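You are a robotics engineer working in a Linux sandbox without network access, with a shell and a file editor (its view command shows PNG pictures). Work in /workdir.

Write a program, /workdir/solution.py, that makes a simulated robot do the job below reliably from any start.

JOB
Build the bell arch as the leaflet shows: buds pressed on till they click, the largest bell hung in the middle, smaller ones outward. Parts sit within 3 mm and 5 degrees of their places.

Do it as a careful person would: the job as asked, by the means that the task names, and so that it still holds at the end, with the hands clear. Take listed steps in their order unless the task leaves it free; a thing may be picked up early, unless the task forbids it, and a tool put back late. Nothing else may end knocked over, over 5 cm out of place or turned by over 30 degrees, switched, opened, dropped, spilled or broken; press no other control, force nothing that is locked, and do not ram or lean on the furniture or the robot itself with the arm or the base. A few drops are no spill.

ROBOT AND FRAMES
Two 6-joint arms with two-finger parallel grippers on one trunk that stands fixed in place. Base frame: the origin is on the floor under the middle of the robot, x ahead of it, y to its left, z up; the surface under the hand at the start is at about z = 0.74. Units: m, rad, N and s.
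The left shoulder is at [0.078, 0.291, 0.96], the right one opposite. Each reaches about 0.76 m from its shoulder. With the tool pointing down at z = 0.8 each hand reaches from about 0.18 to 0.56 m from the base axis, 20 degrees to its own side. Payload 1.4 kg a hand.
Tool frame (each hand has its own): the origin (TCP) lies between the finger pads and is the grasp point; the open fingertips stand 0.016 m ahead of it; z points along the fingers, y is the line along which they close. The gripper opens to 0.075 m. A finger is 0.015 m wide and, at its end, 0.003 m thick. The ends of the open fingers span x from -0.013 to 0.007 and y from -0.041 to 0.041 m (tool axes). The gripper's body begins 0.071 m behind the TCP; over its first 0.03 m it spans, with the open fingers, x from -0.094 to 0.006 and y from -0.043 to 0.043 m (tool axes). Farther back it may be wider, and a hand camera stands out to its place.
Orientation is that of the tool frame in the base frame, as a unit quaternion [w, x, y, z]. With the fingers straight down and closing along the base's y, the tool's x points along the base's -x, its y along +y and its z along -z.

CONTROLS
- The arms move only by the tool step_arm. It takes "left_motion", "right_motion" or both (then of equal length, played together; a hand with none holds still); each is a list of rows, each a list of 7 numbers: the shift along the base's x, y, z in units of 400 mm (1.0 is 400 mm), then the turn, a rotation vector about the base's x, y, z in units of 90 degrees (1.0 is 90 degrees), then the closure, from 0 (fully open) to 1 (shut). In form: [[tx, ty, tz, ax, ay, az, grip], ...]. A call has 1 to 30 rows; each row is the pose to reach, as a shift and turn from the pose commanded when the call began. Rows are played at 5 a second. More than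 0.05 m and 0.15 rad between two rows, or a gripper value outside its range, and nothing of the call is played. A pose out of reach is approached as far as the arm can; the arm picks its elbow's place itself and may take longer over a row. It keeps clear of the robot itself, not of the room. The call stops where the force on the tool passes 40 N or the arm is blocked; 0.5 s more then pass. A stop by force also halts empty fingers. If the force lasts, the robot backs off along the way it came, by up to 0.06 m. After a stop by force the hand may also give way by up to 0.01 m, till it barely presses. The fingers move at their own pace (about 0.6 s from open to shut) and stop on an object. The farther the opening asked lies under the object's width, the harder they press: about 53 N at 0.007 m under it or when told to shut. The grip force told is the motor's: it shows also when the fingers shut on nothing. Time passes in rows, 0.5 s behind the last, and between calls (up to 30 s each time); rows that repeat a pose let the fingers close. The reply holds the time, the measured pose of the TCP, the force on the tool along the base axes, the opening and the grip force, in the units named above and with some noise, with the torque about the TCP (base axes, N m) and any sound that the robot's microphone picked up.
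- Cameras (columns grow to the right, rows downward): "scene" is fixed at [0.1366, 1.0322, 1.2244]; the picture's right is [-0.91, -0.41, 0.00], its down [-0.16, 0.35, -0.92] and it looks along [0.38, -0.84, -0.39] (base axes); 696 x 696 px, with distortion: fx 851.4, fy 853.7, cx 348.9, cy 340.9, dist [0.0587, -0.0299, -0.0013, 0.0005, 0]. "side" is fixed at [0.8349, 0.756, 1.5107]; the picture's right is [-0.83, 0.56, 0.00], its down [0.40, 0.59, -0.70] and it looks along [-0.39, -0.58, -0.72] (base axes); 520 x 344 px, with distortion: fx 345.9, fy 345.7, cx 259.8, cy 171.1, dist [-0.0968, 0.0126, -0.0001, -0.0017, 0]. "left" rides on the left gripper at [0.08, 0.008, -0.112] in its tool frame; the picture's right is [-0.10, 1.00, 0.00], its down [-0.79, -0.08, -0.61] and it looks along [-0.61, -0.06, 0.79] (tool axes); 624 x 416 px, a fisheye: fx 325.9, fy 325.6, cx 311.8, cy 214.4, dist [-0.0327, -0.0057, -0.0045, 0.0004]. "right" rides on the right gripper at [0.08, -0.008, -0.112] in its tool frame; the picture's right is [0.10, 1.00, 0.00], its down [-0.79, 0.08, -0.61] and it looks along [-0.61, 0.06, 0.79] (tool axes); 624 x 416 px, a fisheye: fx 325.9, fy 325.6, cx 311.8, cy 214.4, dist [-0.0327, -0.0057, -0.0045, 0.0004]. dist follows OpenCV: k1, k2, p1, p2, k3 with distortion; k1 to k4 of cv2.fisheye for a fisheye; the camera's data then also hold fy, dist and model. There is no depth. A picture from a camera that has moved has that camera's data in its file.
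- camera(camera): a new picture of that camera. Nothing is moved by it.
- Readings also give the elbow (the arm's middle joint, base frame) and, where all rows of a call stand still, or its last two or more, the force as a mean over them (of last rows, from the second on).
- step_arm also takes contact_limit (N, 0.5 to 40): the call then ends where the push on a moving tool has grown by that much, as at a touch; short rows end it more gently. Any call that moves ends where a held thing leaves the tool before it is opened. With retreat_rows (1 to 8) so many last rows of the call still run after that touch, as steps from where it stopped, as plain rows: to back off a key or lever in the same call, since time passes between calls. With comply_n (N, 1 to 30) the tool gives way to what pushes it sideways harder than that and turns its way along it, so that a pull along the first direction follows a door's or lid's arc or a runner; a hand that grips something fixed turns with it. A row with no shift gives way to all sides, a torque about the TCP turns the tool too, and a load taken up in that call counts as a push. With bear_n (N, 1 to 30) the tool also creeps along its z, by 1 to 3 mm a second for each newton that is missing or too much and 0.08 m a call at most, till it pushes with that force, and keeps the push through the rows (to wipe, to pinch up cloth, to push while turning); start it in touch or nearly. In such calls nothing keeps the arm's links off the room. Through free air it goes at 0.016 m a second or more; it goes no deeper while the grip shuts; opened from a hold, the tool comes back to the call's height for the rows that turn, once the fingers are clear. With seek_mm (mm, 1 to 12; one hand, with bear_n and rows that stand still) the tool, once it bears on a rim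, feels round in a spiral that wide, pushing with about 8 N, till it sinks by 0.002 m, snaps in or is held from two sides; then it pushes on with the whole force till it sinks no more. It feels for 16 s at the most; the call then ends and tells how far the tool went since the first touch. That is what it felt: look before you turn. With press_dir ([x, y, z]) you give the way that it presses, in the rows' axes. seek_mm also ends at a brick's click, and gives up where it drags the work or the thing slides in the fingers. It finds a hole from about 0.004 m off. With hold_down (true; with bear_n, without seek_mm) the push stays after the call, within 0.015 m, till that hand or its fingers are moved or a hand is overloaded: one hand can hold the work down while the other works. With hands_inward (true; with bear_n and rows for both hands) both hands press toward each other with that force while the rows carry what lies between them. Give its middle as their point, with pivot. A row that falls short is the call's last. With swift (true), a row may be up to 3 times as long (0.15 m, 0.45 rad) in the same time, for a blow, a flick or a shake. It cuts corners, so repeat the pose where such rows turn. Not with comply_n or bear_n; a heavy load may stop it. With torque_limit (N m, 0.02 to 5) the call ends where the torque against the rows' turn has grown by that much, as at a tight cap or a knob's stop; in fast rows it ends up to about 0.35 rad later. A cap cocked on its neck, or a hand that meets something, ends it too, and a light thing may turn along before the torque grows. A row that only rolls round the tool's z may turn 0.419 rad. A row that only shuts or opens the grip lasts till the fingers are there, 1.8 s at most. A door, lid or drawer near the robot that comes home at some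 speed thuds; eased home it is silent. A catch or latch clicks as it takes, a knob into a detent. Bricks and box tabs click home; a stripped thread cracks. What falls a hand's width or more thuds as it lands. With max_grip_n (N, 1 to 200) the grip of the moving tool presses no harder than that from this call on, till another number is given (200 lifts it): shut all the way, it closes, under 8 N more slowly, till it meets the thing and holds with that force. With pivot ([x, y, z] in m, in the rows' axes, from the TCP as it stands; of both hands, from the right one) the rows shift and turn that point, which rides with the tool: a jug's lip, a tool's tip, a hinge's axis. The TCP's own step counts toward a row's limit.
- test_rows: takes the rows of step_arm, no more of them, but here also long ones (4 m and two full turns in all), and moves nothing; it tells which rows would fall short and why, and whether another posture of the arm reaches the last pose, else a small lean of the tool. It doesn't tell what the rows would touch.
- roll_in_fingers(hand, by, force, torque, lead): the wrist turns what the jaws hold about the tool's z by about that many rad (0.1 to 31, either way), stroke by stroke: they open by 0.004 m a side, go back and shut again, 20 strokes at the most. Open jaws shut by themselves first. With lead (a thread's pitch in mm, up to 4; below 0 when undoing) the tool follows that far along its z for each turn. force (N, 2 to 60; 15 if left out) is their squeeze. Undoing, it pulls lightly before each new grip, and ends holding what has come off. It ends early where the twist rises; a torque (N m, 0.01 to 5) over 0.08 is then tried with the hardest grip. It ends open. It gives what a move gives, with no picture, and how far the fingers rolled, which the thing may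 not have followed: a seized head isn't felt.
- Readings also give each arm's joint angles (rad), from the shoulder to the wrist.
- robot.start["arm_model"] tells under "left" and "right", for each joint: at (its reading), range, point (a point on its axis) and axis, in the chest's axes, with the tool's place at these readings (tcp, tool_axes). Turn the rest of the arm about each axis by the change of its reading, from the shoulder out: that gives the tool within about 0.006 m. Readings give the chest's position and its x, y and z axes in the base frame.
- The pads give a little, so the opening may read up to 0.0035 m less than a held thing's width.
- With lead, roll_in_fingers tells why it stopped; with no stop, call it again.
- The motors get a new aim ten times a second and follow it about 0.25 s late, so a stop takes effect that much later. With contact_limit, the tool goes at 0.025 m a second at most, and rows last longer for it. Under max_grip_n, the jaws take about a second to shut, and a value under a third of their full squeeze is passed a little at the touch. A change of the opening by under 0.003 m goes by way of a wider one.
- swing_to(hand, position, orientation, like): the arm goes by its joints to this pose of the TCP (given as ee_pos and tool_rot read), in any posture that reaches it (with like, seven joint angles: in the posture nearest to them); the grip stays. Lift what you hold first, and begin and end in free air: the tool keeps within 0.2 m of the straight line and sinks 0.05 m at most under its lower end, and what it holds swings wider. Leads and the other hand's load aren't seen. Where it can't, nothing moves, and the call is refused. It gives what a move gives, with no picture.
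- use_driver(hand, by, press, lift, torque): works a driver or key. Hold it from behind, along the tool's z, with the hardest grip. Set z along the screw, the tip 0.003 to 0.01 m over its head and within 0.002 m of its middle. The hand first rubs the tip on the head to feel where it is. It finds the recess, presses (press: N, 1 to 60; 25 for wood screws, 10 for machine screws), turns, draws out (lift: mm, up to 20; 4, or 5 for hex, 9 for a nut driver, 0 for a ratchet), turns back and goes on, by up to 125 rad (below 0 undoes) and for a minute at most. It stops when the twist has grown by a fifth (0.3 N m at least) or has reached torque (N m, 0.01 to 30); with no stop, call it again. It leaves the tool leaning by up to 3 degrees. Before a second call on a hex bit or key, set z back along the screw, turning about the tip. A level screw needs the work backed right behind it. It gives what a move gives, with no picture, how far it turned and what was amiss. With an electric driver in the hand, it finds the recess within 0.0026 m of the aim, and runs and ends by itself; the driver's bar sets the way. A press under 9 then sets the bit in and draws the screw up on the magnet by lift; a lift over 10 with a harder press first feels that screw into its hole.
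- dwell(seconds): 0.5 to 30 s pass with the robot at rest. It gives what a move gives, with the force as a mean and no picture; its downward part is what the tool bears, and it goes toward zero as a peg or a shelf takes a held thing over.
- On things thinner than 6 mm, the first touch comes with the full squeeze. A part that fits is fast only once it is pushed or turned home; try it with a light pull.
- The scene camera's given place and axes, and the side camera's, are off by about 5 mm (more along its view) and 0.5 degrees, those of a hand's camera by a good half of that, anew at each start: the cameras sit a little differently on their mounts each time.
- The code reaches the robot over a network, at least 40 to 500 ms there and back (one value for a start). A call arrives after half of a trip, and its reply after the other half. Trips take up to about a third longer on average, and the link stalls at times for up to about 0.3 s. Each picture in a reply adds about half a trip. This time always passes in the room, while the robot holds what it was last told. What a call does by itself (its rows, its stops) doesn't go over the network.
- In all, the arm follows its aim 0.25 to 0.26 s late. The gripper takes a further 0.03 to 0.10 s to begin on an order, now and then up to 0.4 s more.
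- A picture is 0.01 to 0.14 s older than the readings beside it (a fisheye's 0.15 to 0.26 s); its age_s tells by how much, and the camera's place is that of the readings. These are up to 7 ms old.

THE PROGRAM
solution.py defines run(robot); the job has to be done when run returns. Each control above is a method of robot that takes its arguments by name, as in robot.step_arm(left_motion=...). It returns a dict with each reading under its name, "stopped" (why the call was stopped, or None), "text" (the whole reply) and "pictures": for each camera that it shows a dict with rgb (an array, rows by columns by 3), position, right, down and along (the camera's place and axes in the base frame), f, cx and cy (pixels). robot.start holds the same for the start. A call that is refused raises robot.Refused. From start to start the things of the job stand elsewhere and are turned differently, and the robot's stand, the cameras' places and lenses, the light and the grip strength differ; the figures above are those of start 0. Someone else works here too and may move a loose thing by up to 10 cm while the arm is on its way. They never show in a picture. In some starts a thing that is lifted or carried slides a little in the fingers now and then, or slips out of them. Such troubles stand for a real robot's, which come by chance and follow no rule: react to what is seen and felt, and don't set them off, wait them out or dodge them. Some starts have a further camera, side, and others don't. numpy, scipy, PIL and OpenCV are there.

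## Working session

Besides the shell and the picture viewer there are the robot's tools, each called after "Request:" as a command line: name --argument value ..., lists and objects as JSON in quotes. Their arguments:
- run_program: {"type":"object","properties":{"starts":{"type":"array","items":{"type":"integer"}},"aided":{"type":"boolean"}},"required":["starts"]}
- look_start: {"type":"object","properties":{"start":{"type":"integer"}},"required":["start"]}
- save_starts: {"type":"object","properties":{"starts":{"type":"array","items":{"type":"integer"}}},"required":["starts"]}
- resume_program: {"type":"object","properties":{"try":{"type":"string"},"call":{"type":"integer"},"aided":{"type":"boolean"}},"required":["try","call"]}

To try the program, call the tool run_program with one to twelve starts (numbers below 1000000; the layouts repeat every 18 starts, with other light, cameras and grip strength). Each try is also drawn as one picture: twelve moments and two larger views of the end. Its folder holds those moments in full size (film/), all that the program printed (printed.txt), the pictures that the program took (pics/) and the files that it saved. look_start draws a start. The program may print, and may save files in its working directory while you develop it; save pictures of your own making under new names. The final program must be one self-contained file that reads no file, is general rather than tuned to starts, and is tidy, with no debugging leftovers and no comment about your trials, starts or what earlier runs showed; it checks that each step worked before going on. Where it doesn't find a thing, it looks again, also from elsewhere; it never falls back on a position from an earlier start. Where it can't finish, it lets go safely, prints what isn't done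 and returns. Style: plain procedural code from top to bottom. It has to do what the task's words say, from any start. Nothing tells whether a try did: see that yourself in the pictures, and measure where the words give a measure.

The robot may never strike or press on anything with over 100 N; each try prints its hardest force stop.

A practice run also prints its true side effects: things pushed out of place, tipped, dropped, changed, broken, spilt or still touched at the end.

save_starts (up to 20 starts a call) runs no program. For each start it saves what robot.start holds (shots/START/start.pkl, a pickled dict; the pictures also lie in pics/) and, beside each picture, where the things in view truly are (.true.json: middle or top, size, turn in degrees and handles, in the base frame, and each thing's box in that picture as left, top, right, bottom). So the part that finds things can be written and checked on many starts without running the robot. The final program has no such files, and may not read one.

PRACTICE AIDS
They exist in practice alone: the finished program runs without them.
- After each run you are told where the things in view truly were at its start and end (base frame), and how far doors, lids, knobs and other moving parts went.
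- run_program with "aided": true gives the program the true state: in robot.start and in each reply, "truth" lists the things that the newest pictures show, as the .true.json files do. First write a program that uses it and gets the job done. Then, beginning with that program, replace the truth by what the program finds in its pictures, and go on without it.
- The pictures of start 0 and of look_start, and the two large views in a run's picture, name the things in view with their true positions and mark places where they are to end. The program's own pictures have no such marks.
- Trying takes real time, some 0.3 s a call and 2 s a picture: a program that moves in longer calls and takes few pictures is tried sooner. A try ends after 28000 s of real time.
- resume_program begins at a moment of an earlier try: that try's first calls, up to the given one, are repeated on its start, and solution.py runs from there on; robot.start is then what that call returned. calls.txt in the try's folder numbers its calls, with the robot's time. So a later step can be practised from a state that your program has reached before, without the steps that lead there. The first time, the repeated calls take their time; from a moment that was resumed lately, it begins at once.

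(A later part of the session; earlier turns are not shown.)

```bash
cd /workdir && cat src/60_look.py src/65_find.py
```

```text
# ---------------------------------------------------------------- looking, and finding the arms' errors

def other_arm(job, arm):
    return job.arms[HANDS[1 - HANDS.index(arm.hand)]]


def finger_places(mount, opening):
    return [inverse(mount) @ frame(p=(0, side * opening / 2, 0)) for side in (1, -1)]


def hand_view(job, arm, picture):
    """A hand's picture with the camera's true pose, the fingers that screen it, and the other arm masked out."""
    view = make_view(picture, arm.cast)
    view.update(hand=arm.hand, read=arm.read, side=arm.side, opening=arm.opening, T=pose(arm) @ arm.mount)
    view["fingers"] = list(zip((job.shapes["finger_a"], job.shapes["finger_b"]), finger_places(arm.mount, arm.opening)))
    other = other_arm(job, arm)
    centres, radii = arm_balls(other, posture(other)[None], other.opening)
    mask = view["usable"].astype(np.uint8)
    for centre, radius in zip(apply(inverse(view["T"]), centres[0]), radii):
        if centre[2] > 0:
            size = 1.15 * picture["f"] * (radius + 0.008) / np.linalg.norm(centre)
            cv2.circle(mask, tuple(project(view["lens"], centre).astype(int).tolist()), int(size), 0, -1)
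    view["usable"] = mask > 0
    for shape, T in view["fingers"]:
        cv2.fillConvexPoly(mask, cv2.convexHull(project(view["lens"], apply(T, shape["edges"][:, :3])).astype(np.int32)), 0)
    view["clear"] = cv2.erode(mask, np.ones((7, 7), np.uint8)) > 0
    return view


def take_view(job, arm):
    return hand_view(job, arm, job.robot.camera(camera=arm.hand)["pictures"][arm.hand])


def calibrate_mount(job, arm, views):
    """Where the camera sits on the hand, from the outline of the fingers."""
    targets = [(view, shape, []) for view in views for shape, _ in view["fingers"]]
    found = fit(targets, lambda x: [T for view in views for T in finger_places(nudged(arm.mount, x), view["opening"])],
                [0.003] * 3 + [0.005] * 3, reaches=(18, 8, 4, 2, 2), guesses=400)
    arm.mount = nudged(arm.mount, found["x"])
    for view in views:
        view["fingers"] = [(shape, T) for (shape, _), T in zip(view["fingers"], finger_places(arm.mount, view["opening"]))]


GROUND_LOW, GROUND_CELL, GROUND_CELLS = np.array([0.1, -0.6]), 0.004, (190, 390)


def ground_points(height):
    x, y = GROUND_LOW[:, None, None] + GROUND_CELL * np.indices(GROUND_CELLS)
    return np.stack([x, y, np.broadcast_to(height, x.shape)], -1)


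def votes(views, points, value):
    """The mean of value(view) at these points over the views that show them, nearer views counting more, and its weight."""
    total, weight = np.zeros(points.shape[:-1]), np.zeros(points.shape[:-1])
    for view in views:
        pixels = pixels_of(view, points)
        share = pick(view["clear"], pixels) * np.minimum(0.4 / np.linalg.norm(points - view["T"][:3, 3], axis=-1), 1.0) ** 3
        total, weight = total + share * pick(value(view), pixels), weight + share
    return total / (weight + 0.05), weight


def best_rectangles(image, half, yaws, border=0.02):
    """For each yaw, the score and place of the rectangle that stands out most from its border in a ground map."""
    reach = int((np.hypot(*half) + border) / GROUND_CELL) + 2
    cells = np.moveaxis(np.indices((2 * reach + 1,) * 2) - reach, 0, -1) * GROUND_CELL
    results = []
    for yaw in yaws:
        out = (np.abs(cells @ turn(2, yaw)[:2, :2]) - half).max(-1)
        inside, ring = out < 0, (out >= 0) & (out < border)
        score = cv2.filter2D(image.astype(np.float32), -1, (inside / inside.sum() - ring / ring.sum()).astype(np.float32),
                             borderType=cv2.BORDER_CONSTANT)
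        spot = np.array(np.unravel_index(np.argmax(score), score.shape))
        results.append((score.max(), *(GROUND_LOW + GROUND_CELL * spot), yaw))
    return sorted(results, reverse=True)


def calibrate_arms(job, views):
    """The board's place and both arms' errors, from the outline of the felt in all views."""
    felt, _ = votes(views, ground_points(FELT_TOP), lambda view: view["stuff"][..., FELT])
    _, x0, y0, yaw0 = best_rectangles(felt, np.array(FELT_HALF) * MM, np.arange(-30, 31, 3) * DEG, 0.04)[0]

    def arms(x):
        return {hand: with_errors(job.arms[hand], errors) for hand, errors in zip(HANDS, x[3:].reshape(2, -1))}

    def cameras(arms):
        return np.array([tool_pose(arm.base, link_angles(arm, view["read"], view["side"])) @ arm.mount
                         for view in views for arm in [arms[view["hand"]]]])

    def board(x):
        return flat_frame(x0 + x[0], y0 + x[1], FELT_TOP, yaw0 + x[2])

    targets = [(view, job.shapes["board"], view["fingers"]) for view in views]
    found = fit(targets, lambda x: inverse(cameras(arms(x))) @ board(x), 0.3 * np.r_[0.03, 0.03, 0.1, ERROR_SPREAD, ERROR_SPREAD],
                reaches=(60, 40, 20, 10, 5, 3), spacing=8.0)
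    job.arms, job.board = arms(found["x"]), board(found["x"])
    for view, T in zip(views, cameras(job.arms)):
        view["T"] = T
    return found["match"]


# ---------------------------------------------------------------- finding the things

KIT = {"plinth": 1, "lintel": 1, "post": 2, "bud": 2, "large": 1, "medium": 2, "small": 2, "tiny": 2}
MIDDLE = {"plinth": 20, "lintel": 15, "post": 80, "bud": 15, "large": 18, "medium": 15, "small": 13, "tiny": 11, "leaflet": 0}


def new_thing(kind, T):
    return SimpleNamespace(kind=kind, T=T, placed=False, match=0.0, moves=0)


def things_of(job, kind):
    return [thing for thing in job.things if thing.kind == kind]


def others(job, *some):
    return [thing for thing in job.things if not any(thing is one for one in some)]


def middle_of(thing):
    return apply(thing.T, MIDDLE[thing.kind] * MM * UP)


def on_board(job, points, margin=0.0):
    return np.all(np.abs(apply(inverse(job.board), points)[..., :2]) < np.array(FELT_HALF) * MM + 0.005 + margin, -1)


def ground_height(job, points):
    height = np.where(on_board(job, points), FELT_TOP, TABLE_TOP)
    for plinth in things_of(job, "plinth"):
        over = np.all(np.abs(apply(inverse(plinth.T), points)[..., :2]) < np.array(PLINTH_TOP) * MM / 2, -1)
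        height = np.where(over, plinth.T[2, 3] + 0.035, height)
    return height


def screens(job, view, thing):
    """The fingers, the robot's stand and the other things, in the camera's frame."""
    back = inverse(view["T"])
    return view["fingers"] + [(job.shapes["stand"], back)] + [(job.shapes[other.kind], back @ other.T) for other in others(job, thing)]


def best_views(views, point, count):
    """Near views from differing directions that have this point in their clear part."""
    showing, chosen = [view for view in views if pick(view["clear"], pixels_of(view, point))], []

    def cost(view):
        ray = view["T"][:3, 3] - point
        likeness = max([unit(ray) @ unit(other["T"][:3, 3] - point) for other in chosen] + [0.8])
        return np.linalg.norm(ray) + likeness

    while showing and len(chosen) < count:
        chosen.append(showing.pop(int(np.argmin([cost(view) for view in showing]))))
    return chosen


def match_shape(job, thing, T, views, spread, reaches=(8, 4, 2), guesses=0, spacing=3.0, pivot=None):
    """Fit a thing's pose to some views, starting from T and turning about pivot or its middle. Each view's aim may be a little off."""
    pivot = MIDDLE[thing.kind] * MM * UP if pivot is None else pivot
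    backs = [inverse(view["T"]) for view in views]
    wobble = [0.003] * 2 * len(views) if len(views) > 1 else []

    def place(x):
        moved, aims = nudged(T, x, pivot), np.r_[x[6:], 0, 0].reshape(-1, 2)
        return [frame(turn(0, a) @ turn(1, b)) @ back @ moved for back, (a, b) in zip(backs, aims)]

    targets = [(view, job.shapes[thing.kind], screens(job, view, thing)) for view in views]
    found = fit(targets, place, np.r_[spread, wobble], reaches=reaches, guesses=guesses, spacing=spacing)
    return dict(found, T=nudged(T, found["x"], pivot), kind=thing.kind)


def best_match(tries):
    return max(tries, key=lambda found: found["match"], default=None)


def find_leaflet(job, views):
    points = ground_points(TABLE_TOP + 0.01)
    paper, _ = votes(views, points, lambda view: (1 - view["stuff"][..., WOOD]) * (view["rgb"][..., 2] > 0.6 * np.percentile(view["rgb"][..., 2], 97)))
    paper *= ~on_board(job, points, 0.01) & (points[..., 0] > job.board[0, 3]) & on_board(job, points, 0.25)
    front = (paper > 0.3) * (np.cumsum(paper > 0.3, 0) * GROUND_CELL < 0.05)
    leaflet, tries = new_thing("leaflet", None), []
    for _, x, y, yaw in best_rectangles(front, np.array([0.025, LEAFLET[0] * MM / 2]), np.arange(-30, 31, 5) * DEG, 0.05)[:4]:
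        T = flat_frame(x, y, TABLE_TOP, yaw) @ frame(p=(-0.025, 0, 0))
        facing = [view for view in views if view["T"][0, 3] < T[0, 3]]
        tries.append(match_shape(job, leaflet, T, facing, [0.03, 0.04, 1e-4, 1e-4, 1e-4, 0.1], (40, 20, 8, 4), 300, 8.0))
    leaflet.T = max(tries, key=lambda found: found["match"] * found["count"])["T"]
    job.things.append(leaflet)


def find_long_thing(job, views, kind):
    """The plinth or the lintel, from a bar of rosewood in the ground map."""
    half, height, stances = {"plinth": ((0.056, 0.2), 0.778, [frame()]),
                             "lintel": ((0.016, 0.19), 0.778, [frame(p=(0, 0, 0.006)), frame(turn(1, np.pi / 2), (-0.011, 0, 0.011))])}[kind]
    points = ground_points(height)
    wood, _ = votes(views, points, lambda view: view["rosewood"])
    for other in job.things:
        if other.kind in ("plinth", "leaflet"):
            local, shape = apply(inverse(other.T), points)[..., :2], job.shapes[other.kind]
            wood[np.all((local > shape["low"][:2]) & (local < shape["high"][:2]), -1)] = 0
    thing, tries = new_thing(kind, None), []
    for _, x, y, yaw in best_rectangles(wood, np.array(half), np.arange(0, 180, 3) * DEG, 0.015)[:2]:
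        near = sorted(views, key=lambda view: np.linalg.norm(view["T"][:2, 3] - (x - 0.1, y)))[:7]
        for T in (flat_frame(x, y, FELT_TOP, yaw + flip) @ stance for flip in (0, np.pi) for stance in stances):
            spread = [0.008, 0.01, 0.004] + list(0.04 * np.abs(T[:3, 0]) + 0.04 * np.abs(T[:3, 1]) + 0.03 * UP)
            tries.append(match_shape(job, thing, T, near, spread, (14, 8, 4, 2), 200, 5.0))
    for shift in 0.007 * circle(1, 4)[0]:
        T = best_match(tries)["T"] @ frame(p=shift)
        tries.append(match_shape(job, thing, T, near, [0.003] * 3 + [0.01] * 3, (4, 3, 2), 0, 5.0))
    if best_match(tries)["match"] > 0.4:
        add_thing(job, best_match(tries))


def without_known_wood(job, view):
    """The view with the wooden things that are known already taken out of its clear part."""
    wood = np.zeros(view["clear"].shape, np.uint8)
    for thing in things_of(job, "plinth") + things_of(job, "lintel") + things_of(job, "post"):
        skin = job.shapes[thing.kind]["skin"]
        for piece in (skin[np.abs(skin[:, 1] - y) < 0.06] for y in np.unique(np.round(skin[:, 1], 1))):
            cv2.fillConvexPoly(wood, cv2.convexHull(pixels_of(view, apply(thing.T, piece)).astype(np.int32)), 1)
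    return dict(view, clear=view["clear"] & ((wood == 0) | (view["stuff"][..., BRASS] > 0.5)))


def find_standing_posts(job, views):
    """Posts on their pegs, from slim columns of rosewood."""
    points = np.array([ground_points(height) for height in (0.795, 0.82, 0.845)])
    wood = votes([without_known_wood(job, view) for view in views], points, lambda view: view["rosewood"])[0]
    column = np.sort([cv2.GaussianBlur(layer, (0, 0), 1.5) - 0.8 * cv2.blur(layer, (15, 15)) for layer in wood], 0)[:2].mean(0)
    column *= on_board(job, points[0], 0.3)
    for _ in range(8):
        spot = points[0][np.unravel_index(np.argmax(column), column.shape)]
        column[np.linalg.norm(points[0] - spot, axis=-1) < 0.025] = 0
        T = flat_frame(*spot[:2], ground_height(job, spot), 0.0)
        near = best_views(views, apply(T, 0.08 * UP), 4)
        if near and "post" in missing(job):
            found = match_shape(job, new_thing("post", None), T, near, resting_spread(T, 0.008), (12, 6, 3, 2), 100)
            if found["match"] > 0.45 and found["count"] > 60:
                add_thing(job, found)


def stances_of(kind):
    """Ways in which a small thing may stand, lie or lean, with a cost for the rarer ones."""
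    lying = 105 if kind in BELLS else 90
    step = 5 if kind == "post" else 15
    tilts = [(0, 0.0)] + [(tilt, 0.25) for tilt in (35, 50, 65, 78, 130)] + [(lying, 0.0)]
    turns = [(turn(2, yaw) @ turn(1, tilt * DEG), cost) for tilt, cost in tilts for yaw in np.arange(0, 360 if tilt else 1, step) * DEG]
    return np.array([R for R, _ in turns]), np.array([cost for _, cost in turns])


def rough_poses(job, views, kind, eye, ray):
    """The poses with their brass on this ray whose volume the views fill best with the right colour."""
    shape, (R, cost) = job.shapes[kind], stances_of(kind)
    brass = (np.mean(POST_BAND) if kind == "post" else MIDDLE[kind] + 2) * MM * UP
    above = ((brass - shape["skin"]) @ R[:, 2].T).max(0)
    poses, costs = [], []
    for ground in (TABLE_TOP, FELT_TOP, FELT_TOP + 0.035):
        spot = eye + ray * ((ground + above - eye[2]) / ray[2])[:, None]
        spot += (0.011 if kind == "post" else 0.0) * unit(ray * [1, 1, 0]) * np.abs(R[:, 2, 2:])
        beside = spot[:, None] + 0.012 * circle(1, 4)[0]
        keep = np.any(np.abs(ground_height(job, beside) - ground) < 0.01, 1)
        poses.append(frame(R, spot - R @ brass)[keep])
        costs.append(cost[keep])
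    poses, costs = np.concatenate(poses), np.concatenate(costs)
    if not len(poses):
        return []
    points = shape["core"] @ poses[:, :3, :3].transpose(0, 2, 1) + poses[:, None, :3, 3]
    if kind == "post":
        flanks = points + 0.022 * unit(np.cross(poses[:, None, :3, 2], ray)) * np.sign(shape["core"][:, :1])
        score = (votes(views, points, lambda view: view["rosewood"])[0] - votes(views, flanks, lambda view: view["rosewood"])[0]).mean(1)
    else:
        filled, weight = votes(views, points, lambda view: view["stuff"][..., BRASS])
        score = ((2 * filled - 1) * np.minimum(weight / 0.2, 1)).mean(1)
    score, standing = score - 0.3 * costs, poses[:, 2, 2] > 0.99
    best = [np.flatnonzero(group)[np.argmax(score[group])] for group in (standing, ~standing & (costs == 0), costs > 0) if group.any()]
    return [(score[k] * shape["area"], kind, poses[k]) for k in best if score[k] > 0.05]


def resting_spread(T, shift, yaw=0.2):
    """How far a resting thing's pose may be off: one that stands can hardly tilt."""
    tilt = 0.008 if T[2, 2] > 0.99 else 0.12
    return [shift, shift, 0.002, tilt, tilt, yaw]


def settled_match(job, thing, T, views, shift, reaches, guesses):
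    """Fit a thing that rests on something. Poses in which it could not rest by itself count for less."""
    found = match_shape(job, thing, T, views, resting_spread(T, shift), reaches, guesses)
    T = found["T"]
    if 0.95 < T[2, 2] < 0.995:
        upright = nudged(T, np.r_[0, 0, 0, np.cross(T[:3, 2], UP)], MIDDLE[thing.kind] * MM * UP)
        return best_match([dict(found, match=found["match"] - 0.05), match_shape(job, thing, upright, views, resting_spread(upright, shift), reaches)])
    return dict(found, match=found["match"] - 0.04 * (not (T[2, 2] > 0.99 or -0.35 < T[2, 2] < 0.1)))


def turn_ring(job, thing, found, views):
    """Try a bell's ring in all directions and keep the best."""
    turned = [found["T"] @ frame(turn(2, yaw)) for yaw in np.arange(0, 180, 30) * DEG]
    return best_match([settled_match(job, thing, T, views, 0.002, (4, 2, 2), 0) for T in turned])


def identify(job, views, view, pixel, kinds):
    """The small thing that best explains a patch of brass at this pixel, or None."""
    eye, ray = view["T"][:3, 3], view["T"][:3, :3] @ pixel_ray(view["lens"], pixel)
    spot = eye + ray * (FELT_TOP + 0.01 - eye[2]) / ray[2]
    near = [view] + [other for other in best_views(views, spot, 4) if other is not view][:3]
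    rough = sorted((guess for kind in kinds for guess in rough_poses(job, near, kind, eye, ray)), key=lambda guess: -guess[0])
    rough = [guess for guess in rough if guess[1] != "post"][:7] + [guess for guess in rough if guess[1] == "post"]
    tries = [settled_match(job, new_thing(kind, None), T, near, 0.005, (10, 5, 3, 2), 100) for _, kind, T in rough]
    tries = sorted((found for found in tries if found["count"] > 25), key=lambda found: -found["match"])[:2]
    tries = [turn_ring(job, new_thing(found["kind"], None), found, near) if found["kind"] in BELLS and found["match"] > 0.3 else found
             for found in tries]
    return best_match(tries)


def brass_patches(job, view):
    """Middles and sizes (square mm) of the patches of brass that may lie on the table."""
    count, _, stats, middles = cv2.connectedComponentsWithStats(((view["stuff"][..., BRASS] > 0.5) & view["clear"]).astype(np.uint8))
    for pixel, area in zip(middles[1:], stats[1:, cv2.CC_STAT_AREA]):
        ray = view["T"][:3, :3] @ pixel_ray(view["lens"], pixel)
        distance = (FELT_TOP + 0.01 - view["T"][2, 3]) / min(ray[2], -1e-3)
        size = area * (distance / view["lens"]["f"] / MM) ** 2
        spot = view["T"][:3, 3] + distance * ray
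        if area > 12 and 50 < size < 4000 and distance < 0.75 and on_board(job, spot, 0.3):
            yield distance, pixel, spot


def explained(job, view, spot):
    """Whether a known thing lies on the way from the camera to this spot."""
    point = apply(inverse(view["T"]), spot)[None]
    return any(hidden(point * (1.0 if thing.kind == "leaflet" else 1.12), job.shapes[thing.kind], inverse(view["T"]) @ thing.T, 1)[0]
               for thing in job.things if thing.kind != "plinth")


def missing(job):
    return [kind for kind, count in KIT.items() if len(things_of(job, kind)) < count]


def add_thing(job, found):
    thing = new_thing(found["kind"], found["T"])
    thing.match = found["match"]
    apart = all(np.linalg.norm(middle_of(other) - middle_of(thing)) > 0.02 for other in job.things)
    x, y, z = apply(inverse(things_of(job, "leaflet")[0].T), middle_of(thing)) / MM
    printed = abs(y) < LEAFLET[0] / 2 and x > z * LEAFLET[1] / LEAFLET[2] - 6
    if apart and not printed and thing.kind in missing(job):
        job.things.append(thing)


def find_things(job, views):
    """Add to the known things those of the missing ones that these views show."""
    for kind in ("plinth", "lintel"):
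        if kind in missing(job):
            find_long_thing(job, views, kind)
    if "post" in missing(job):
        find_standing_posts(job, views)
    views = [without_known_wood(job, view) for view in views]
    patches = sorted(((*patch, view) for view in views for patch in brass_patches(job, view)), key=lambda patch: patch[0])
    doubtful = []
    for _, pixel, spot, view in patches:
        if set(missing(job)) - {"plinth", "lintel"} and not explained(job, view, spot):
            found = identify(job, views, view, pixel, list(KIT)[2:])
            if found and found["match"] > 0.5:
                add_thing(job, found)
            elif found and found["match"] > (0.3 if found["kind"] == "post" else 0.38):
                doubtful.append(found)
    for found in sorted(doubtful, key=lambda found: -found["match"]):
        add_thing(job, found)
```

```bash
cd /workdir && cat src/70_plan.py src/75_search.py
```

```text
# ---------------------------------------------------------------- choosing grips and places

def blocks_of(kind):
    """Boxes and cylinders (middle, half sizes; in mm) that enclose a thing."""
    if kind in BELLS:
        radius, height = BELLS[kind]
        body = height - BELL_HEAD
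        return [((0, 0, 0.1 * body), (radius, 0.1 * body)), ((0, 0, 0.35 * body), (0.83 * radius, 0.15 * body)),
                ((0, 0, 0.7 * body), (0.7 * radius, 0.2 * body)), ((0, 0, height - 13), (2, 11.3, 13))]
    return {"post": [((0, 0, 10), (7, 10)), ((0, 0, 82), (14.5, 63)), ((0, 0, 162), (5, 17))],
            "bud": [((0, 0, 14), (11, 14)), ((0, 0, 34), (6, 7))],
            "plinth": [((0, 0, 6.5), (50, 195, 6.5)), ((0, 0, 24), (44, 188, 11))],
            "lintel": [((0, 0, 11), (11, 185, 11)), ((6, 0, 33), (4, 134, 11)), ((6, 0, 52), (4, 30, 11))]
            + [((-30, k * HOOK_PITCH, 12.5), (20, 2, 5)) for k in range(-3, 4)],
            "leaflet": [((20, 0, 149), (20, LEAFLET[0] / 2, 149))]}[kind]


def solids_of(thing):
    """A thing's blocks, grown by a margin that is wider round what topples easily."""
    T = thing.T @ frame(turn(1, np.arctan2(LEAFLET[1], LEAFLET[2]))) if thing.kind == "leaflet" else thing.T
    shaky = thing.kind == "post" and not thing.placed and T[2, 2] > 0.5
    margin = 0.008 if shaky else 0.004 if thing.kind == "leaflet" else 0.0 if thing.placed or thing.kind == "plinth" else 0.002
    return [solid(T, np.array(middle) * MM, np.array(half) * MM, margin) for middle, half in blocks_of(thing.kind)]


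def ground_solids(job):
    blocks = [((0, 0, -9), (FELT_HALF[0] + 5, FELT_HALF[1] + 5, 9))]
    for x, y, length, width, height in (RIB, (*CUP[:3], *CUP[2:4])):
        blocks += [((x, side * y, height / 2), (length / 2, width / 2, height / 2)) for side in (-1, 1)]
    return ([solid(job.board, np.array(middle) * MM, np.array(half) * MM) for middle, half in blocks]
            + [solid(frame(), (0.6, 0, TABLE_TOP - 0.05), (0.6, 1.5, 0.05))])


def obstacles(job, arm, *ignored):
    return fixed_solids(arm.hand) + [part for thing in others(job, *ignored) for part in solids_of(thing)]


def new_grip(name, point, widths, tilt, headings, cost, depth=9.0, force=200.0):
    """A way to hold a thing: tool poses in its frame, all alike by the thing's symmetry."""
    R = tool_axes(np.array(headings) * DEG, tilt * DEG)
    return SimpleNamespace(name=name, tilt=tilt, widths=np.array(widths) * MM, gap=(widths[1] + 15) * MM, cost=cost, force=force,
                           point=np.array(point) * MM, poses=frame(R, (point - R @ (-1.0, 0, depth)) * MM))


def grips_of(kind):
    round_about, sideways = np.arange(0, 360, 10), [*range(-135, -35, 7), *range(44, 150, 7)]
    if kind == "post":
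        return ([new_grip("pin", (0, 0, 160), (6, 13), tilt, round_about, abs(tilt - 15) / 120)
                 for tilt in (-65, -58, -52, -47, -43, -30, -15, 0, 10, 20, 27, 40, 50)]
                + [new_grip("belly", (0, 0, 48), (21, 31), tilt, round_about, 0.7, 10.0) for tilt in sideways])
    if kind == "bud":
        return ([new_grip("base", (0, 0, 13.5), (17, 25), tilt, round_about, abs(tilt - 30) / 100, 9.5) for tilt in range(-20, 60, 10)]
                + [new_grip("side", (0, 0, 10), (17, 25), tilt, round_about, 0.6, 11.0) for tilt in sideways])
    if kind == "lintel":
        return ([new_grip("crest", (6.3, 0, 45), (4, 11), tilt, [heading], 0.1 + abs(tilt) / 200, 5)
                 for heading in (90, -90) for tilt in (-15, 0, 15, 30)]
                + [new_grip("hooks", (-35, side * HOOK_PITCH / 2, 11), (43, 50), tilt, [heading], abs(tilt - best) / 100)
                   for side in (-1, 1) for heading, best, tilts in ((0, 35, (20, 28, 35, 42, 50)), (180, 10, (0, 8, 16, 24))) for tilt in tilts])
    radius, height = BELLS[kind]
    ring, body = height - RING_RADIUS - RING_WIRE, height - BELL_HEAD
    return ([new_grip("ring", (0, 0, ring), (18, 26), tilt, (0, 180), abs(tilt - 35) / 150, 7, 20.0) for tilt in range(-20, 50, 10)]
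            + [new_grip("skirt", (0, 0, 0.5 * body), (1.3 * radius - 3, 2 * radius + 3), tilt, (heading, heading + 180),
                        0.55 + abs(wrap(heading, 180)) / 300, 11.5, 20.0)
               for tilt in [-20, 0, 15, 30] + sideways for heading in range(0, 180, 15)])


def clear_of_palm(grip, shape):
    """Whether a thing held like this stays clear of the gripper's body."""
    points = apply(inverse(grip.poses[0]), shape["skin"])
    return (np.linalg.norm(points[:, None] - HAND_BALLS[:, :3], axis=-1) - HAND_BALLS[:, 3]).min() > 0.005


def usable_grips(shapes):
    return {kind: [grip for grip in grips_of(kind) if clear_of_palm(grip, shapes[kind])] for kind in STEPS}


def rate(job, arm, ways, openings, solids):
    """A mark for each row of tool poses: higher with more room for the joints and the hand, -inf where it will not do."""
    q = solve_joints(arm.base, ways)
    joints = joint_room(arm, q).min(1)
    marks = 0.5 * np.minimum(joints / 0.25, 1) - 0.1 * np.abs(q[..., 4:]).sum(2).max(1)
    valid, least = np.flatnonzero(joints > 0.03), np.full(len(ways), 0.012)
    for stage in range(ways.shape[1]):
        centres, radii = arm_balls(arm, q[valid, stage], openings[valid])
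        above = gaps(centres, radii - 0.003 * (radii < 0.0037), ground_solids(job)) > 0.001
        valid, centres = valid[above], centres[above]
        as_read = arm_balls(SimpleNamespace(base=arm_base(arm.hand)), q[valid, stage] - arm.offsets, openings[valid])
        least[valid] = np.min([least[valid], gaps(centres, radii, solids), gaps(*as_read, fixed_solids(arm.hand)) - 0.006], 0)
        valid = valid[least[valid] > 0.001]
    marks = np.where(np.isin(np.arange(len(ways)), valid), marks + least / 0.012, -np.inf)
    for hand, T in job.refused:
        if hand == arm.hand:
            marks -= 0.6 * (np.abs(ways[:, 0] - T)[:, :3].max(1) @ (1, 1, 1, 10) < 0.7)
    return marks


def best_of(job, marks_of, tools):
    """The best mark that either arm has for any of these tool poses, with that arm and pose."""
    options = [(marks.max(), arm, tools[np.argmax(marks)]) for arm in job.arms.values() for marks in [marks_of(arm)]]
    return max(options, key=lambda option: option[0])


def backed(T, by=0.045):
    return T @ frame(p=(0, 0, -by))


def new_spot(T, approach, pitches=(0,), pivot=(0.0, 0.0, 0.0), **more):
    """Where a thing lies or is to go, the shifts that it comes by, and how far it may be pitched about pivot when let go."""
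    return SimpleNamespace(**dict(dict(T=T, approach=np.array(approach), pitches=pitches, pivot=pivot, goal=False, cost=0.0), **more))


def pitched(job, kind, spot, tools, pitch):
    """Tool poses turned about their own y through the spot's pivot; a thing set down like that keeps its height."""
    pivot = apply(spot.T, spot.pivot)
    R = rotation(tools[:, :3, 1] * pitch * DEG)
    lift = 0.0 if spot.goal else job.shapes[kind]["spots"][:, 0].max() * abs(np.sin(pitch * DEG))
    return frame(R @ tools[:, :3, :3], pivot + lift * UP + (R @ (tools[:, :3, 3] - pivot)[..., None])[..., 0])


def in_sight(arm, tools, point):
    """The angle by which a point lies inside the picture of the hand's camera, for an array of tool poses."""
    x, y, z = ((inverse(tools) @ np.r_[point, 1])[:, :3] - arm.mount[:3, 3]).T
    return np.minimum(25 * DEG - np.abs(np.arctan2(-x, z) - 26 * DEG), 45 * DEG - np.arctan2(np.abs(y), z))


def choices(job, thing, spot):
    """For each hand and grip in turn: the risk of using it at this spot, and the best tool pose and pitch."""
    grips = job.grips[thing.kind]
    owner = np.concatenate([[k] * len(grip.poses) for k, grip in enumerate(grips)] * len(spot.pitches))
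    plain = spot.T @ np.concatenate([grip.poses for grip in grips])
    tools, pitches = np.concatenate([pitched(job, thing.kind, spot, plain, pitch) for pitch in spot.pitches]), np.repeat(spot.pitches, len(plain))
    names, openings, costs = (np.array([getattr(grip, key) for grip in grips])[owner] for key in ("name", "gap", "cost"))
    found = SimpleNamespace(spot=spot, risks=np.full(2 * len(grips), np.inf), tools=np.zeros((2 * len(grips), 4, 4)), pitches=np.zeros(2 * len(grips)))
    upright = (tools[:, 2, 2] < -0.45) & (np.abs(tools[:, 2, 1]) < 0.45)
    for first, arm in zip((0, len(grips)), job.arms.values()):
        sight = in_sight(arm, tools, apply(spot.T, spot.pivot))
        useful = (names != "crest") & (sight > 0) if spot.goal else upright
        for name in set(names[useful]):
            some = np.flatnonzero(useful & (names == name))
            own = solids_of(SimpleNamespace(kind="lintel", T=spot.T, placed=True))[:3] if name == "hooks" else []
            ways = np.stack([tools[some], backed(tools[some])] + [shifted(tools[some], by) for by in spot.approach], 1)
            marks = rate(job, arm, ways, openings[some], obstacles(job, arm, thing) + own) - np.abs(pitches[some]) / 60 - spot.cost - costs[some]
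            marks -= spot.goal * np.maximum(0.4 - 3 * sight[some], 0)
            order = np.argsort(marks)[np.isfinite(np.sort(marks))]
            keys = first + owner[some[order]]
            found.risks[keys], found.tools[keys], found.pitches[keys] = np.exp(-2 * marks[order]), tools[some[order]], pitches[some[order]]
    return found


def lying_at(T):
    """The spot from which a thing is lifted: straight up, or a little toward the robot if it does not stand."""
    return new_spot(T, [0.035 * UP - 0.012 * X_AXIS * (T[2, 2] < 0.9)])


def add_rim_grips(job, bell):
    """For a lying bell that the usual grips can hardly reach: add the best pinches on its rim, a little askew if need be."""
    if choices(job, bell, lying_at(bell.T)).risks.min() < 1.5:
        return
    R = np.array([tool_axes(yaw * DEG, tilt * DEG, roll * DEG) for yaw in range(-90, 91, 4) for tilt in range(20, 62, 2) for roll in range(-35, 36, 7)])
    R, radius = R[np.abs(R[:, :, 1] @ bell.T[:3, 2]) < 0.35], BELLS[bell.kind][0]
    tools = frame(R, apply(bell.T, 0.004 * UP) + 0.002 * UP - R @ (-0.001, 0, 0.0115))
    ways = np.stack([tools, backed(tools), shifted(tools, lying_at(bell.T).approach[0])], 1)
    for arm in job.arms.values():
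        marks = rate(job, arm, ways, np.full(len(R), (2 * radius + 18) * MM), obstacles(job, arm, bell)) - 2 * np.abs(R[:, :, 1] @ bell.T[:3, 2])
        for k in np.argsort(-marks)[:min(np.isfinite(marks).sum(), 4)]:
            grip = new_grip("rim", (0, 0, 4), (1.5 * radius, 2 * radius + 3), 0, [0], 0.7, force=20.0)
            grip.poses = frame(turn(2, [0, np.pi])) @ inverse(bell.T) @ tools[k]
            job.grips[bell.kind].append(grip)


def in_socket(plinth, slot):
    return plinth @ frame(p=np.array([SOCKET_X, slot * SPAN, 35 - ENTRY["post"]]) * MM)


def places_of(job, kind):
    """The places of this kind of part in the arch, by their slots."""
    plinth = things_of(job, "plinth")[0].T
    shoulders = {post.slot: apply(post.T, SHOULDER * MM * UP) for post in things_of(job, "post") if post.placed}
    if kind == "post":
        spots = [new_spot(in_socket(plinth, slot), [0.026 * UP, 0.05 * UP], slot=slot) for slot in (-1, 1)]
    elif kind == "lintel":
        span = shoulders[1] - shoulders[-1]
        axes = np.array([unit(np.cross(span, UP)), unit(span), np.cross(unit(np.cross(span, UP)), unit(span))]).T
        spots = [new_spot(frame(axes, shoulders[-1] + span / 2), [0.047 * UP], slot=0)]
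    elif kind == "bud":
        spots = [new_spot(frame(plinth[:3, :3], shoulders[slot] + BAR[1] * MM * UP), [0.027 * UP], slot=slot) for slot in (-1, 1)]
    else:
        lintel, ring = things_of(job, "lintel")[0].T, (BELLS[kind][1] - 2 * RING_WIRE) * MM * UP
        axes, number = turn(2, yaw_of(lintel)), list(BELLS).index(kind)
        spots = [new_spot(frame(axes, apply(lintel, np.array([HOOK[2][0], slot * HOOK_PITCH, HUNG_RING]) * MM) - ring),
                          np.array([(0, 0, 4), (-4, 0, 9.5), (-23, 0, 11.4)]) * MM @ axes.T, (0, -12, 12, -24, 24, -34, 34), ring, slot=slot)
                 for slot in sorted({-number, number})]
    return {spot.slot: SimpleNamespace(**dict(vars(spot), goal=True)) for spot in spots}


def goals_of(job, kind):
    taken = [thing.slot for thing in things_of(job, kind) if thing.placed]
    return [spot for slot, spot in places_of(job, kind).items() if slot not in taken]


def resting_spots(job, thing, near):
    """Free places on the felt or the plinth to put a thing down, those in the open and close to near first."""
    kind, skin = thing.kind, job.shapes[thing.kind]["skin"]
    plinth = things_of(job, "plinth")[0]
    places = [apply(job.board, (x, y, 0)) for x in np.arange(-0.12, 0.13, 0.04) for y in np.arange(-0.39, 0.4, 0.06)]
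    places += [apply(plinth.T, (x, y, 0.035)) for x in (-0.022, 0.0) for y in (-0.1, -0.05, 0, 0.05, 0.1) if not job.reserved]
    if kind == "lintel":
        turns = [turn(2, yaw_of(plinth.T) + (yaw + flip) * DEG) for yaw in (0, 22, -22) for flip in (0, 180)]
    else:
        standing = range(0, 180, 30) if kind in BELLS else [0]
        lying = turn(1, (105 if kind in BELLS else 90) * DEG)
        rolled = turn(2, np.arctan2(thing.T[2, 1], -thing.T[2, 0]) * (kind in BELLS and abs(thing.T[2, 1]) > 0.5))
        turns = [turn(2, yaw * DEG) for yaw in standing] + [turn(2, yaw * DEG) @ lying @ rolled for yaw in range(0, 360, 30)]
    tipped = np.array([0, -0.4, 0.4, -0.75, 0.75, -1, 1]) * STEADY_TILT.get(kind, 0)
    around = [part for other in others(job, thing, plinth) for part in solids_of(other)] + fixed_solids("left") + job.reserved
    room = gaps(np.array(places)[:, None] + 0.02 * UP, 0.0, around + solids_of(plinth), 0.08)
    for k in np.argsort(np.linalg.norm((places - near)[:, :2], axis=1) - 3 * room):
        place = places[k]
        solids = around + ground_solids(job)[1:-1] + solids_of(plinth) * bool(place[2] < FELT_TOP + 0.01)
        for R in turns:
            T = frame(R, place - R @ (MIDDLE[kind] * MM * UP) * [1, 1, 0] - (skin @ R[2]).min() * UP)
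            points, stands = apply(T, skin), R[2, 2] > 0.9
            low = points[(points[:, 2] < place[2] + 0.002) & (np.linalg.norm(points - place, axis=1) < 0.07)]
            level = np.all(np.abs(ground_height(job, low) - place[2]) < 0.005) and np.all(on_board(job, low, -0.012 if stands else -0.04))
            raised = points + np.maximum(place[2] + 0.008 - points[:, 2:], 0) * UP
            if level and (stands or place[2] < FELT_TOP + 0.01) and gaps(raised[None], 0.0, solids)[0] > 0.006:
                yield new_spot(shifted(T, 0.001 * UP), [0.025 * UP], np.unique(tipped * stands), cost=0.7 * (kind == "post") if stands else 0.2)


def safest_move(job, thing, take, goals, stops):
    """The first pick and place of the least risky way to a goal. stops lists the choices to leave and to retake at each resting place."""
    leaves = goals + [leave for leave, _ in stops]
    risks = np.array([leave.risks + 0.1 * np.linalg.norm((leave.spot.T - thing.T)[:3, 3]) for leave in leaves])
    retakes = np.array([retake.risks + 0.04 + 0.05 * thing.moves for _, retake in stops]).reshape(-1, risks.shape[1])
    after = np.r_[np.zeros(len(goals)), np.full(len(stops), np.inf)]
    for _ in range(4):
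        after[len(goals):] = (retakes + (risks + after[:, None]).min(0)).min(1)
    total = take.risks + risks + after[:, None] + 100 * job.early * (after[:, None] == 0)
    place, key = np.unravel_index(np.argmin(total), total.shape)
    hand, number = divmod(key, len(job.grips[thing.kind]))
    return SimpleNamespace(thing=thing, hand=HANDS[hand], grip=job.grips[thing.kind][number], take=take.tools[key], spot=leaves[place].spot,
                           leave=leaves[place].tools[key], pitch=leaves[place].pitches[key], risk=total[place, key])


def plan_route(job, thing, take, goals):
    """Weigh more and more resting places till a way is safe enough. Returns its first move, or None."""
    stops, move = [], safest_move(job, thing, take, goals, [])
    for spot in resting_spots(job, thing, 0.6 * goals[0].spot.T[:3, 3] + 0.4 * thing.T[:3, 3]):
        if move.risk < 0.45 + 0.005 * len(stops) or len(stops) > 500 or np.isinf(take.risks.min()):
            break
        stops.append((choices(job, thing, spot), choices(job, thing, lying_at(spot.T))))
        move = safest_move(job, thing, take, goals, stops)
    return move if move.risk < 100 else None


def plan_move(job, kind):
    """The next pick and place on the way of a part of this kind into the arch, or None."""
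    options = [(thing, choices(job, thing, lying_at(thing.T)), [choices(job, thing, spot) for spot in goals_of(job, kind)])
               for thing in things_of(job, kind) if not thing.placed]
    options.sort(key=lambda option: safest_move(job, *option, []).risk)
    return next(filter(None, (plan_route(job, *option) for option in options)), None)


def when_due(job, kind):
    """The job with the arch added as it will stand when this kind of part is next."""
    future = SimpleNamespace(**dict(vars(job), early=True, reserved=solids_of(things_of(job, "plinth")[0])))
    for earlier in STEPS[:STEPS.index(kind)]:
        future.things = [SimpleNamespace(kind=earlier, T=spot.T, placed=True, slot=spot.slot) for spot in goals_of(future, earlier)] + future.things
    return future


def plan_fetch(job):
    """A move that brings out early a part that the arch would shut in, or None."""
    for thing in (thing for thing in job.things if thing.kind in STEPS[2:] and not thing.placed and thing.moves < 2):
        future = when_due(job, thing.kind)
        take, later = (choices(world, thing, lying_at(thing.T)) for world in (job, future))
        if later.risks.min() > take.risks.min() + 0.25:
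            move = plan_route(future, thing, take, [choices(future, thing, spot) for spot in goals_of(future, thing.kind)])
            if move:
                return move
    return None


# ---------------------------------------------------------------- getting about, and searching

SURVEY = {"left": [(0.27, 0.20, 1.0, -15, 0), (0.45, 0.27, 0.99, -65, 8), (0.42, 0.36, 0.99, 0, 32), (0.40, 0.45, 0.99, 75, 10),
                   (0.36, 0.54, 0.99, -30, 10), (0.27, 0.44, 1.0, 10, 0), (0.22, 0.57, 0.99, 25, 0)],
          "right": [(0.27, -0.07, 0.99, 15, 0), (0.39, -0.08, 0.99, 75, 12), (0.42, -0.16, 0.99, 10, 30), (0.44, -0.22, 0.99, -60, 12),
                    (0.43, -0.40, 0.99, 55, 8), (0.28, -0.24, 1.0, -10, 0), (0.26, -0.4, 1.0, -5, 0)]}


def load_of(job, arm):
    if arm.held is None:
        return None
    skin = apply(arm.grasp, job.shapes[arm.held.kind]["skin"])
    return np.c_[skin, np.full(len(skin), 0.002)]


def travel(job, arm, T):
    """Take the tool to T on a clear way."""
    goal = solve_joints(arm.base, T)
    if joint_room(arm, goal) < 0:
        return False
    other = other_arm(job, arm)
    centres, radii = arm_balls(other, posture(other)[None], other.opening)
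    solids = (obstacles(job, arm, arm.held) + ground_solids(job)
              + [solid(frame(), centre, (0, 0), radius + 0.015) for centre, radius in zip(centres[0], radii) if radius > 0.011])
    corners = plan_path(arm, posture(arm), goal, solids, max(arm.opening, arm.asked), load_of(job, arm))
    return corners is not None and play(job, arm, timed(arm, corners, 1.0 if arm.held is None else 0.6) + [goal])


def park(job, arm):
    T = frame(tool_axes(SIDE[arm.hand] * 45 * DEG, 15 * DEG), (0.22, SIDE[arm.hand] * 0.49, 1.02))
    return np.linalg.norm((pose(arm) - T)[:3, 3]) < 0.03 or travel(job, arm, T)


def survey(job):
    """Pictures of the whole table from high enough to pass over everything."""
    views = []
    for hand in HANDS:
        arm = job.arms[hand]
        for x, y, z, yaw, tilt in SURVEY[hand]:
            q = solve_joints(arm_base(hand), frame(tool_axes(yaw * DEG, tilt * DEG), (x, y, z)))
            play(job, arm, timed(arm, [posture(arm), q]) + [q])
            views.append(take_view(job, arm))
    return views


def look_at(job, point, earlier, distance=0.27):
    """A new picture of a point, from where nothing hides it and unlike the earlier ones; None if there is no such place."""
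    R = np.array([tool_axes(yaw * DEG, tilt * DEG) for yaw in range(-105, 106, 15) for tilt in (-15, 0, 15, 30, 45)])
    rays, options = [unit(view["T"][:3, 3] - point) for view in earlier], []
    for arm in job.arms.values():
        tools = np.concatenate([frame(R, point - R @ (arm.mount[:3, 3] + far * unit((-forward, 0, 1))))
                                for far in (distance, 1.25 * distance, 1.6 * distance) for forward in (0.3, 0.55)])
        eyes = (tools @ arm.mount)[:, :3, 3]
        solids = obstacles(job, arm)
        marks = rate(job, arm, np.stack([tools, shifted(tools, -0.03 * UP)], 1), np.full(len(tools), FULL_OPENING), solids)
        sight = point + unit(eyes - point)[:, None] * np.arange(0.05, distance, 0.008)[:, None]
        marks -= (gaps(sight, 0.0, solids) < 0.01) + 3 * np.linalg.norm(eyes - point, axis=1) + 0.3 * np.linalg.norm(tools[:, :3, 3] - pose(arm)[:3, 3], axis=1)
        marks -= 3 * np.max([np.maximum(unit(eyes - point) @ ray, 0.7) for ray in rays] + [np.full(len(eyes), 0.7)], 0)
        marks[tools[:, 2, 3] < job.safe_height] = -np.inf
        options += [(marks[k], arm, tools[k]) for k in np.argsort(-marks)[:3] if np.isfinite(marks[k])]
    for _, arm, T in sorted(options, key=lambda option: -option[0]):
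        arm.asked = FULL_OPENING
        if park(job, other_arm(job, arm)) and travel(job, arm, T):
            return take_view(job, arm)
    return None


def search(job, kind, near=None):
    """Look for a missing thing of this kind: round the place where it was last, then all over the table."""
    job.safe_height = 1.0 if "plinth" in missing(job) else 0.975 if "post" in missing(job) else 0.86
    rounds = [] if near is None else [[near] * 2, [near + 0.09 * way for way in circle(1, 4)[0]]]
    rounds += [[apply(job.board, (x, y, 0)) for x in (-0.1, 0.2)] for y in (0, 0.2, -0.2, 0.4, -0.4, 0.55, -0.55)] * 2
    views, count = [], len(things_of(job, kind))
    for points in rounds:
        for point in points:
            view = look_at(job, np.r_[point[:2], FELT_TOP + 0.01], views[-4:])
            views += [view] if view else []
        find_things(job, views[-6:])
        if len(things_of(job, kind)) > count:
            break
    job.safe_height = 0.86
    return len(things_of(job, kind)) > count


def lose(job, thing):
    """Forget where a thing is, and search for it."""
    job.things = others(job, thing)
    return search(job, thing.kind, middle_of(thing))
```

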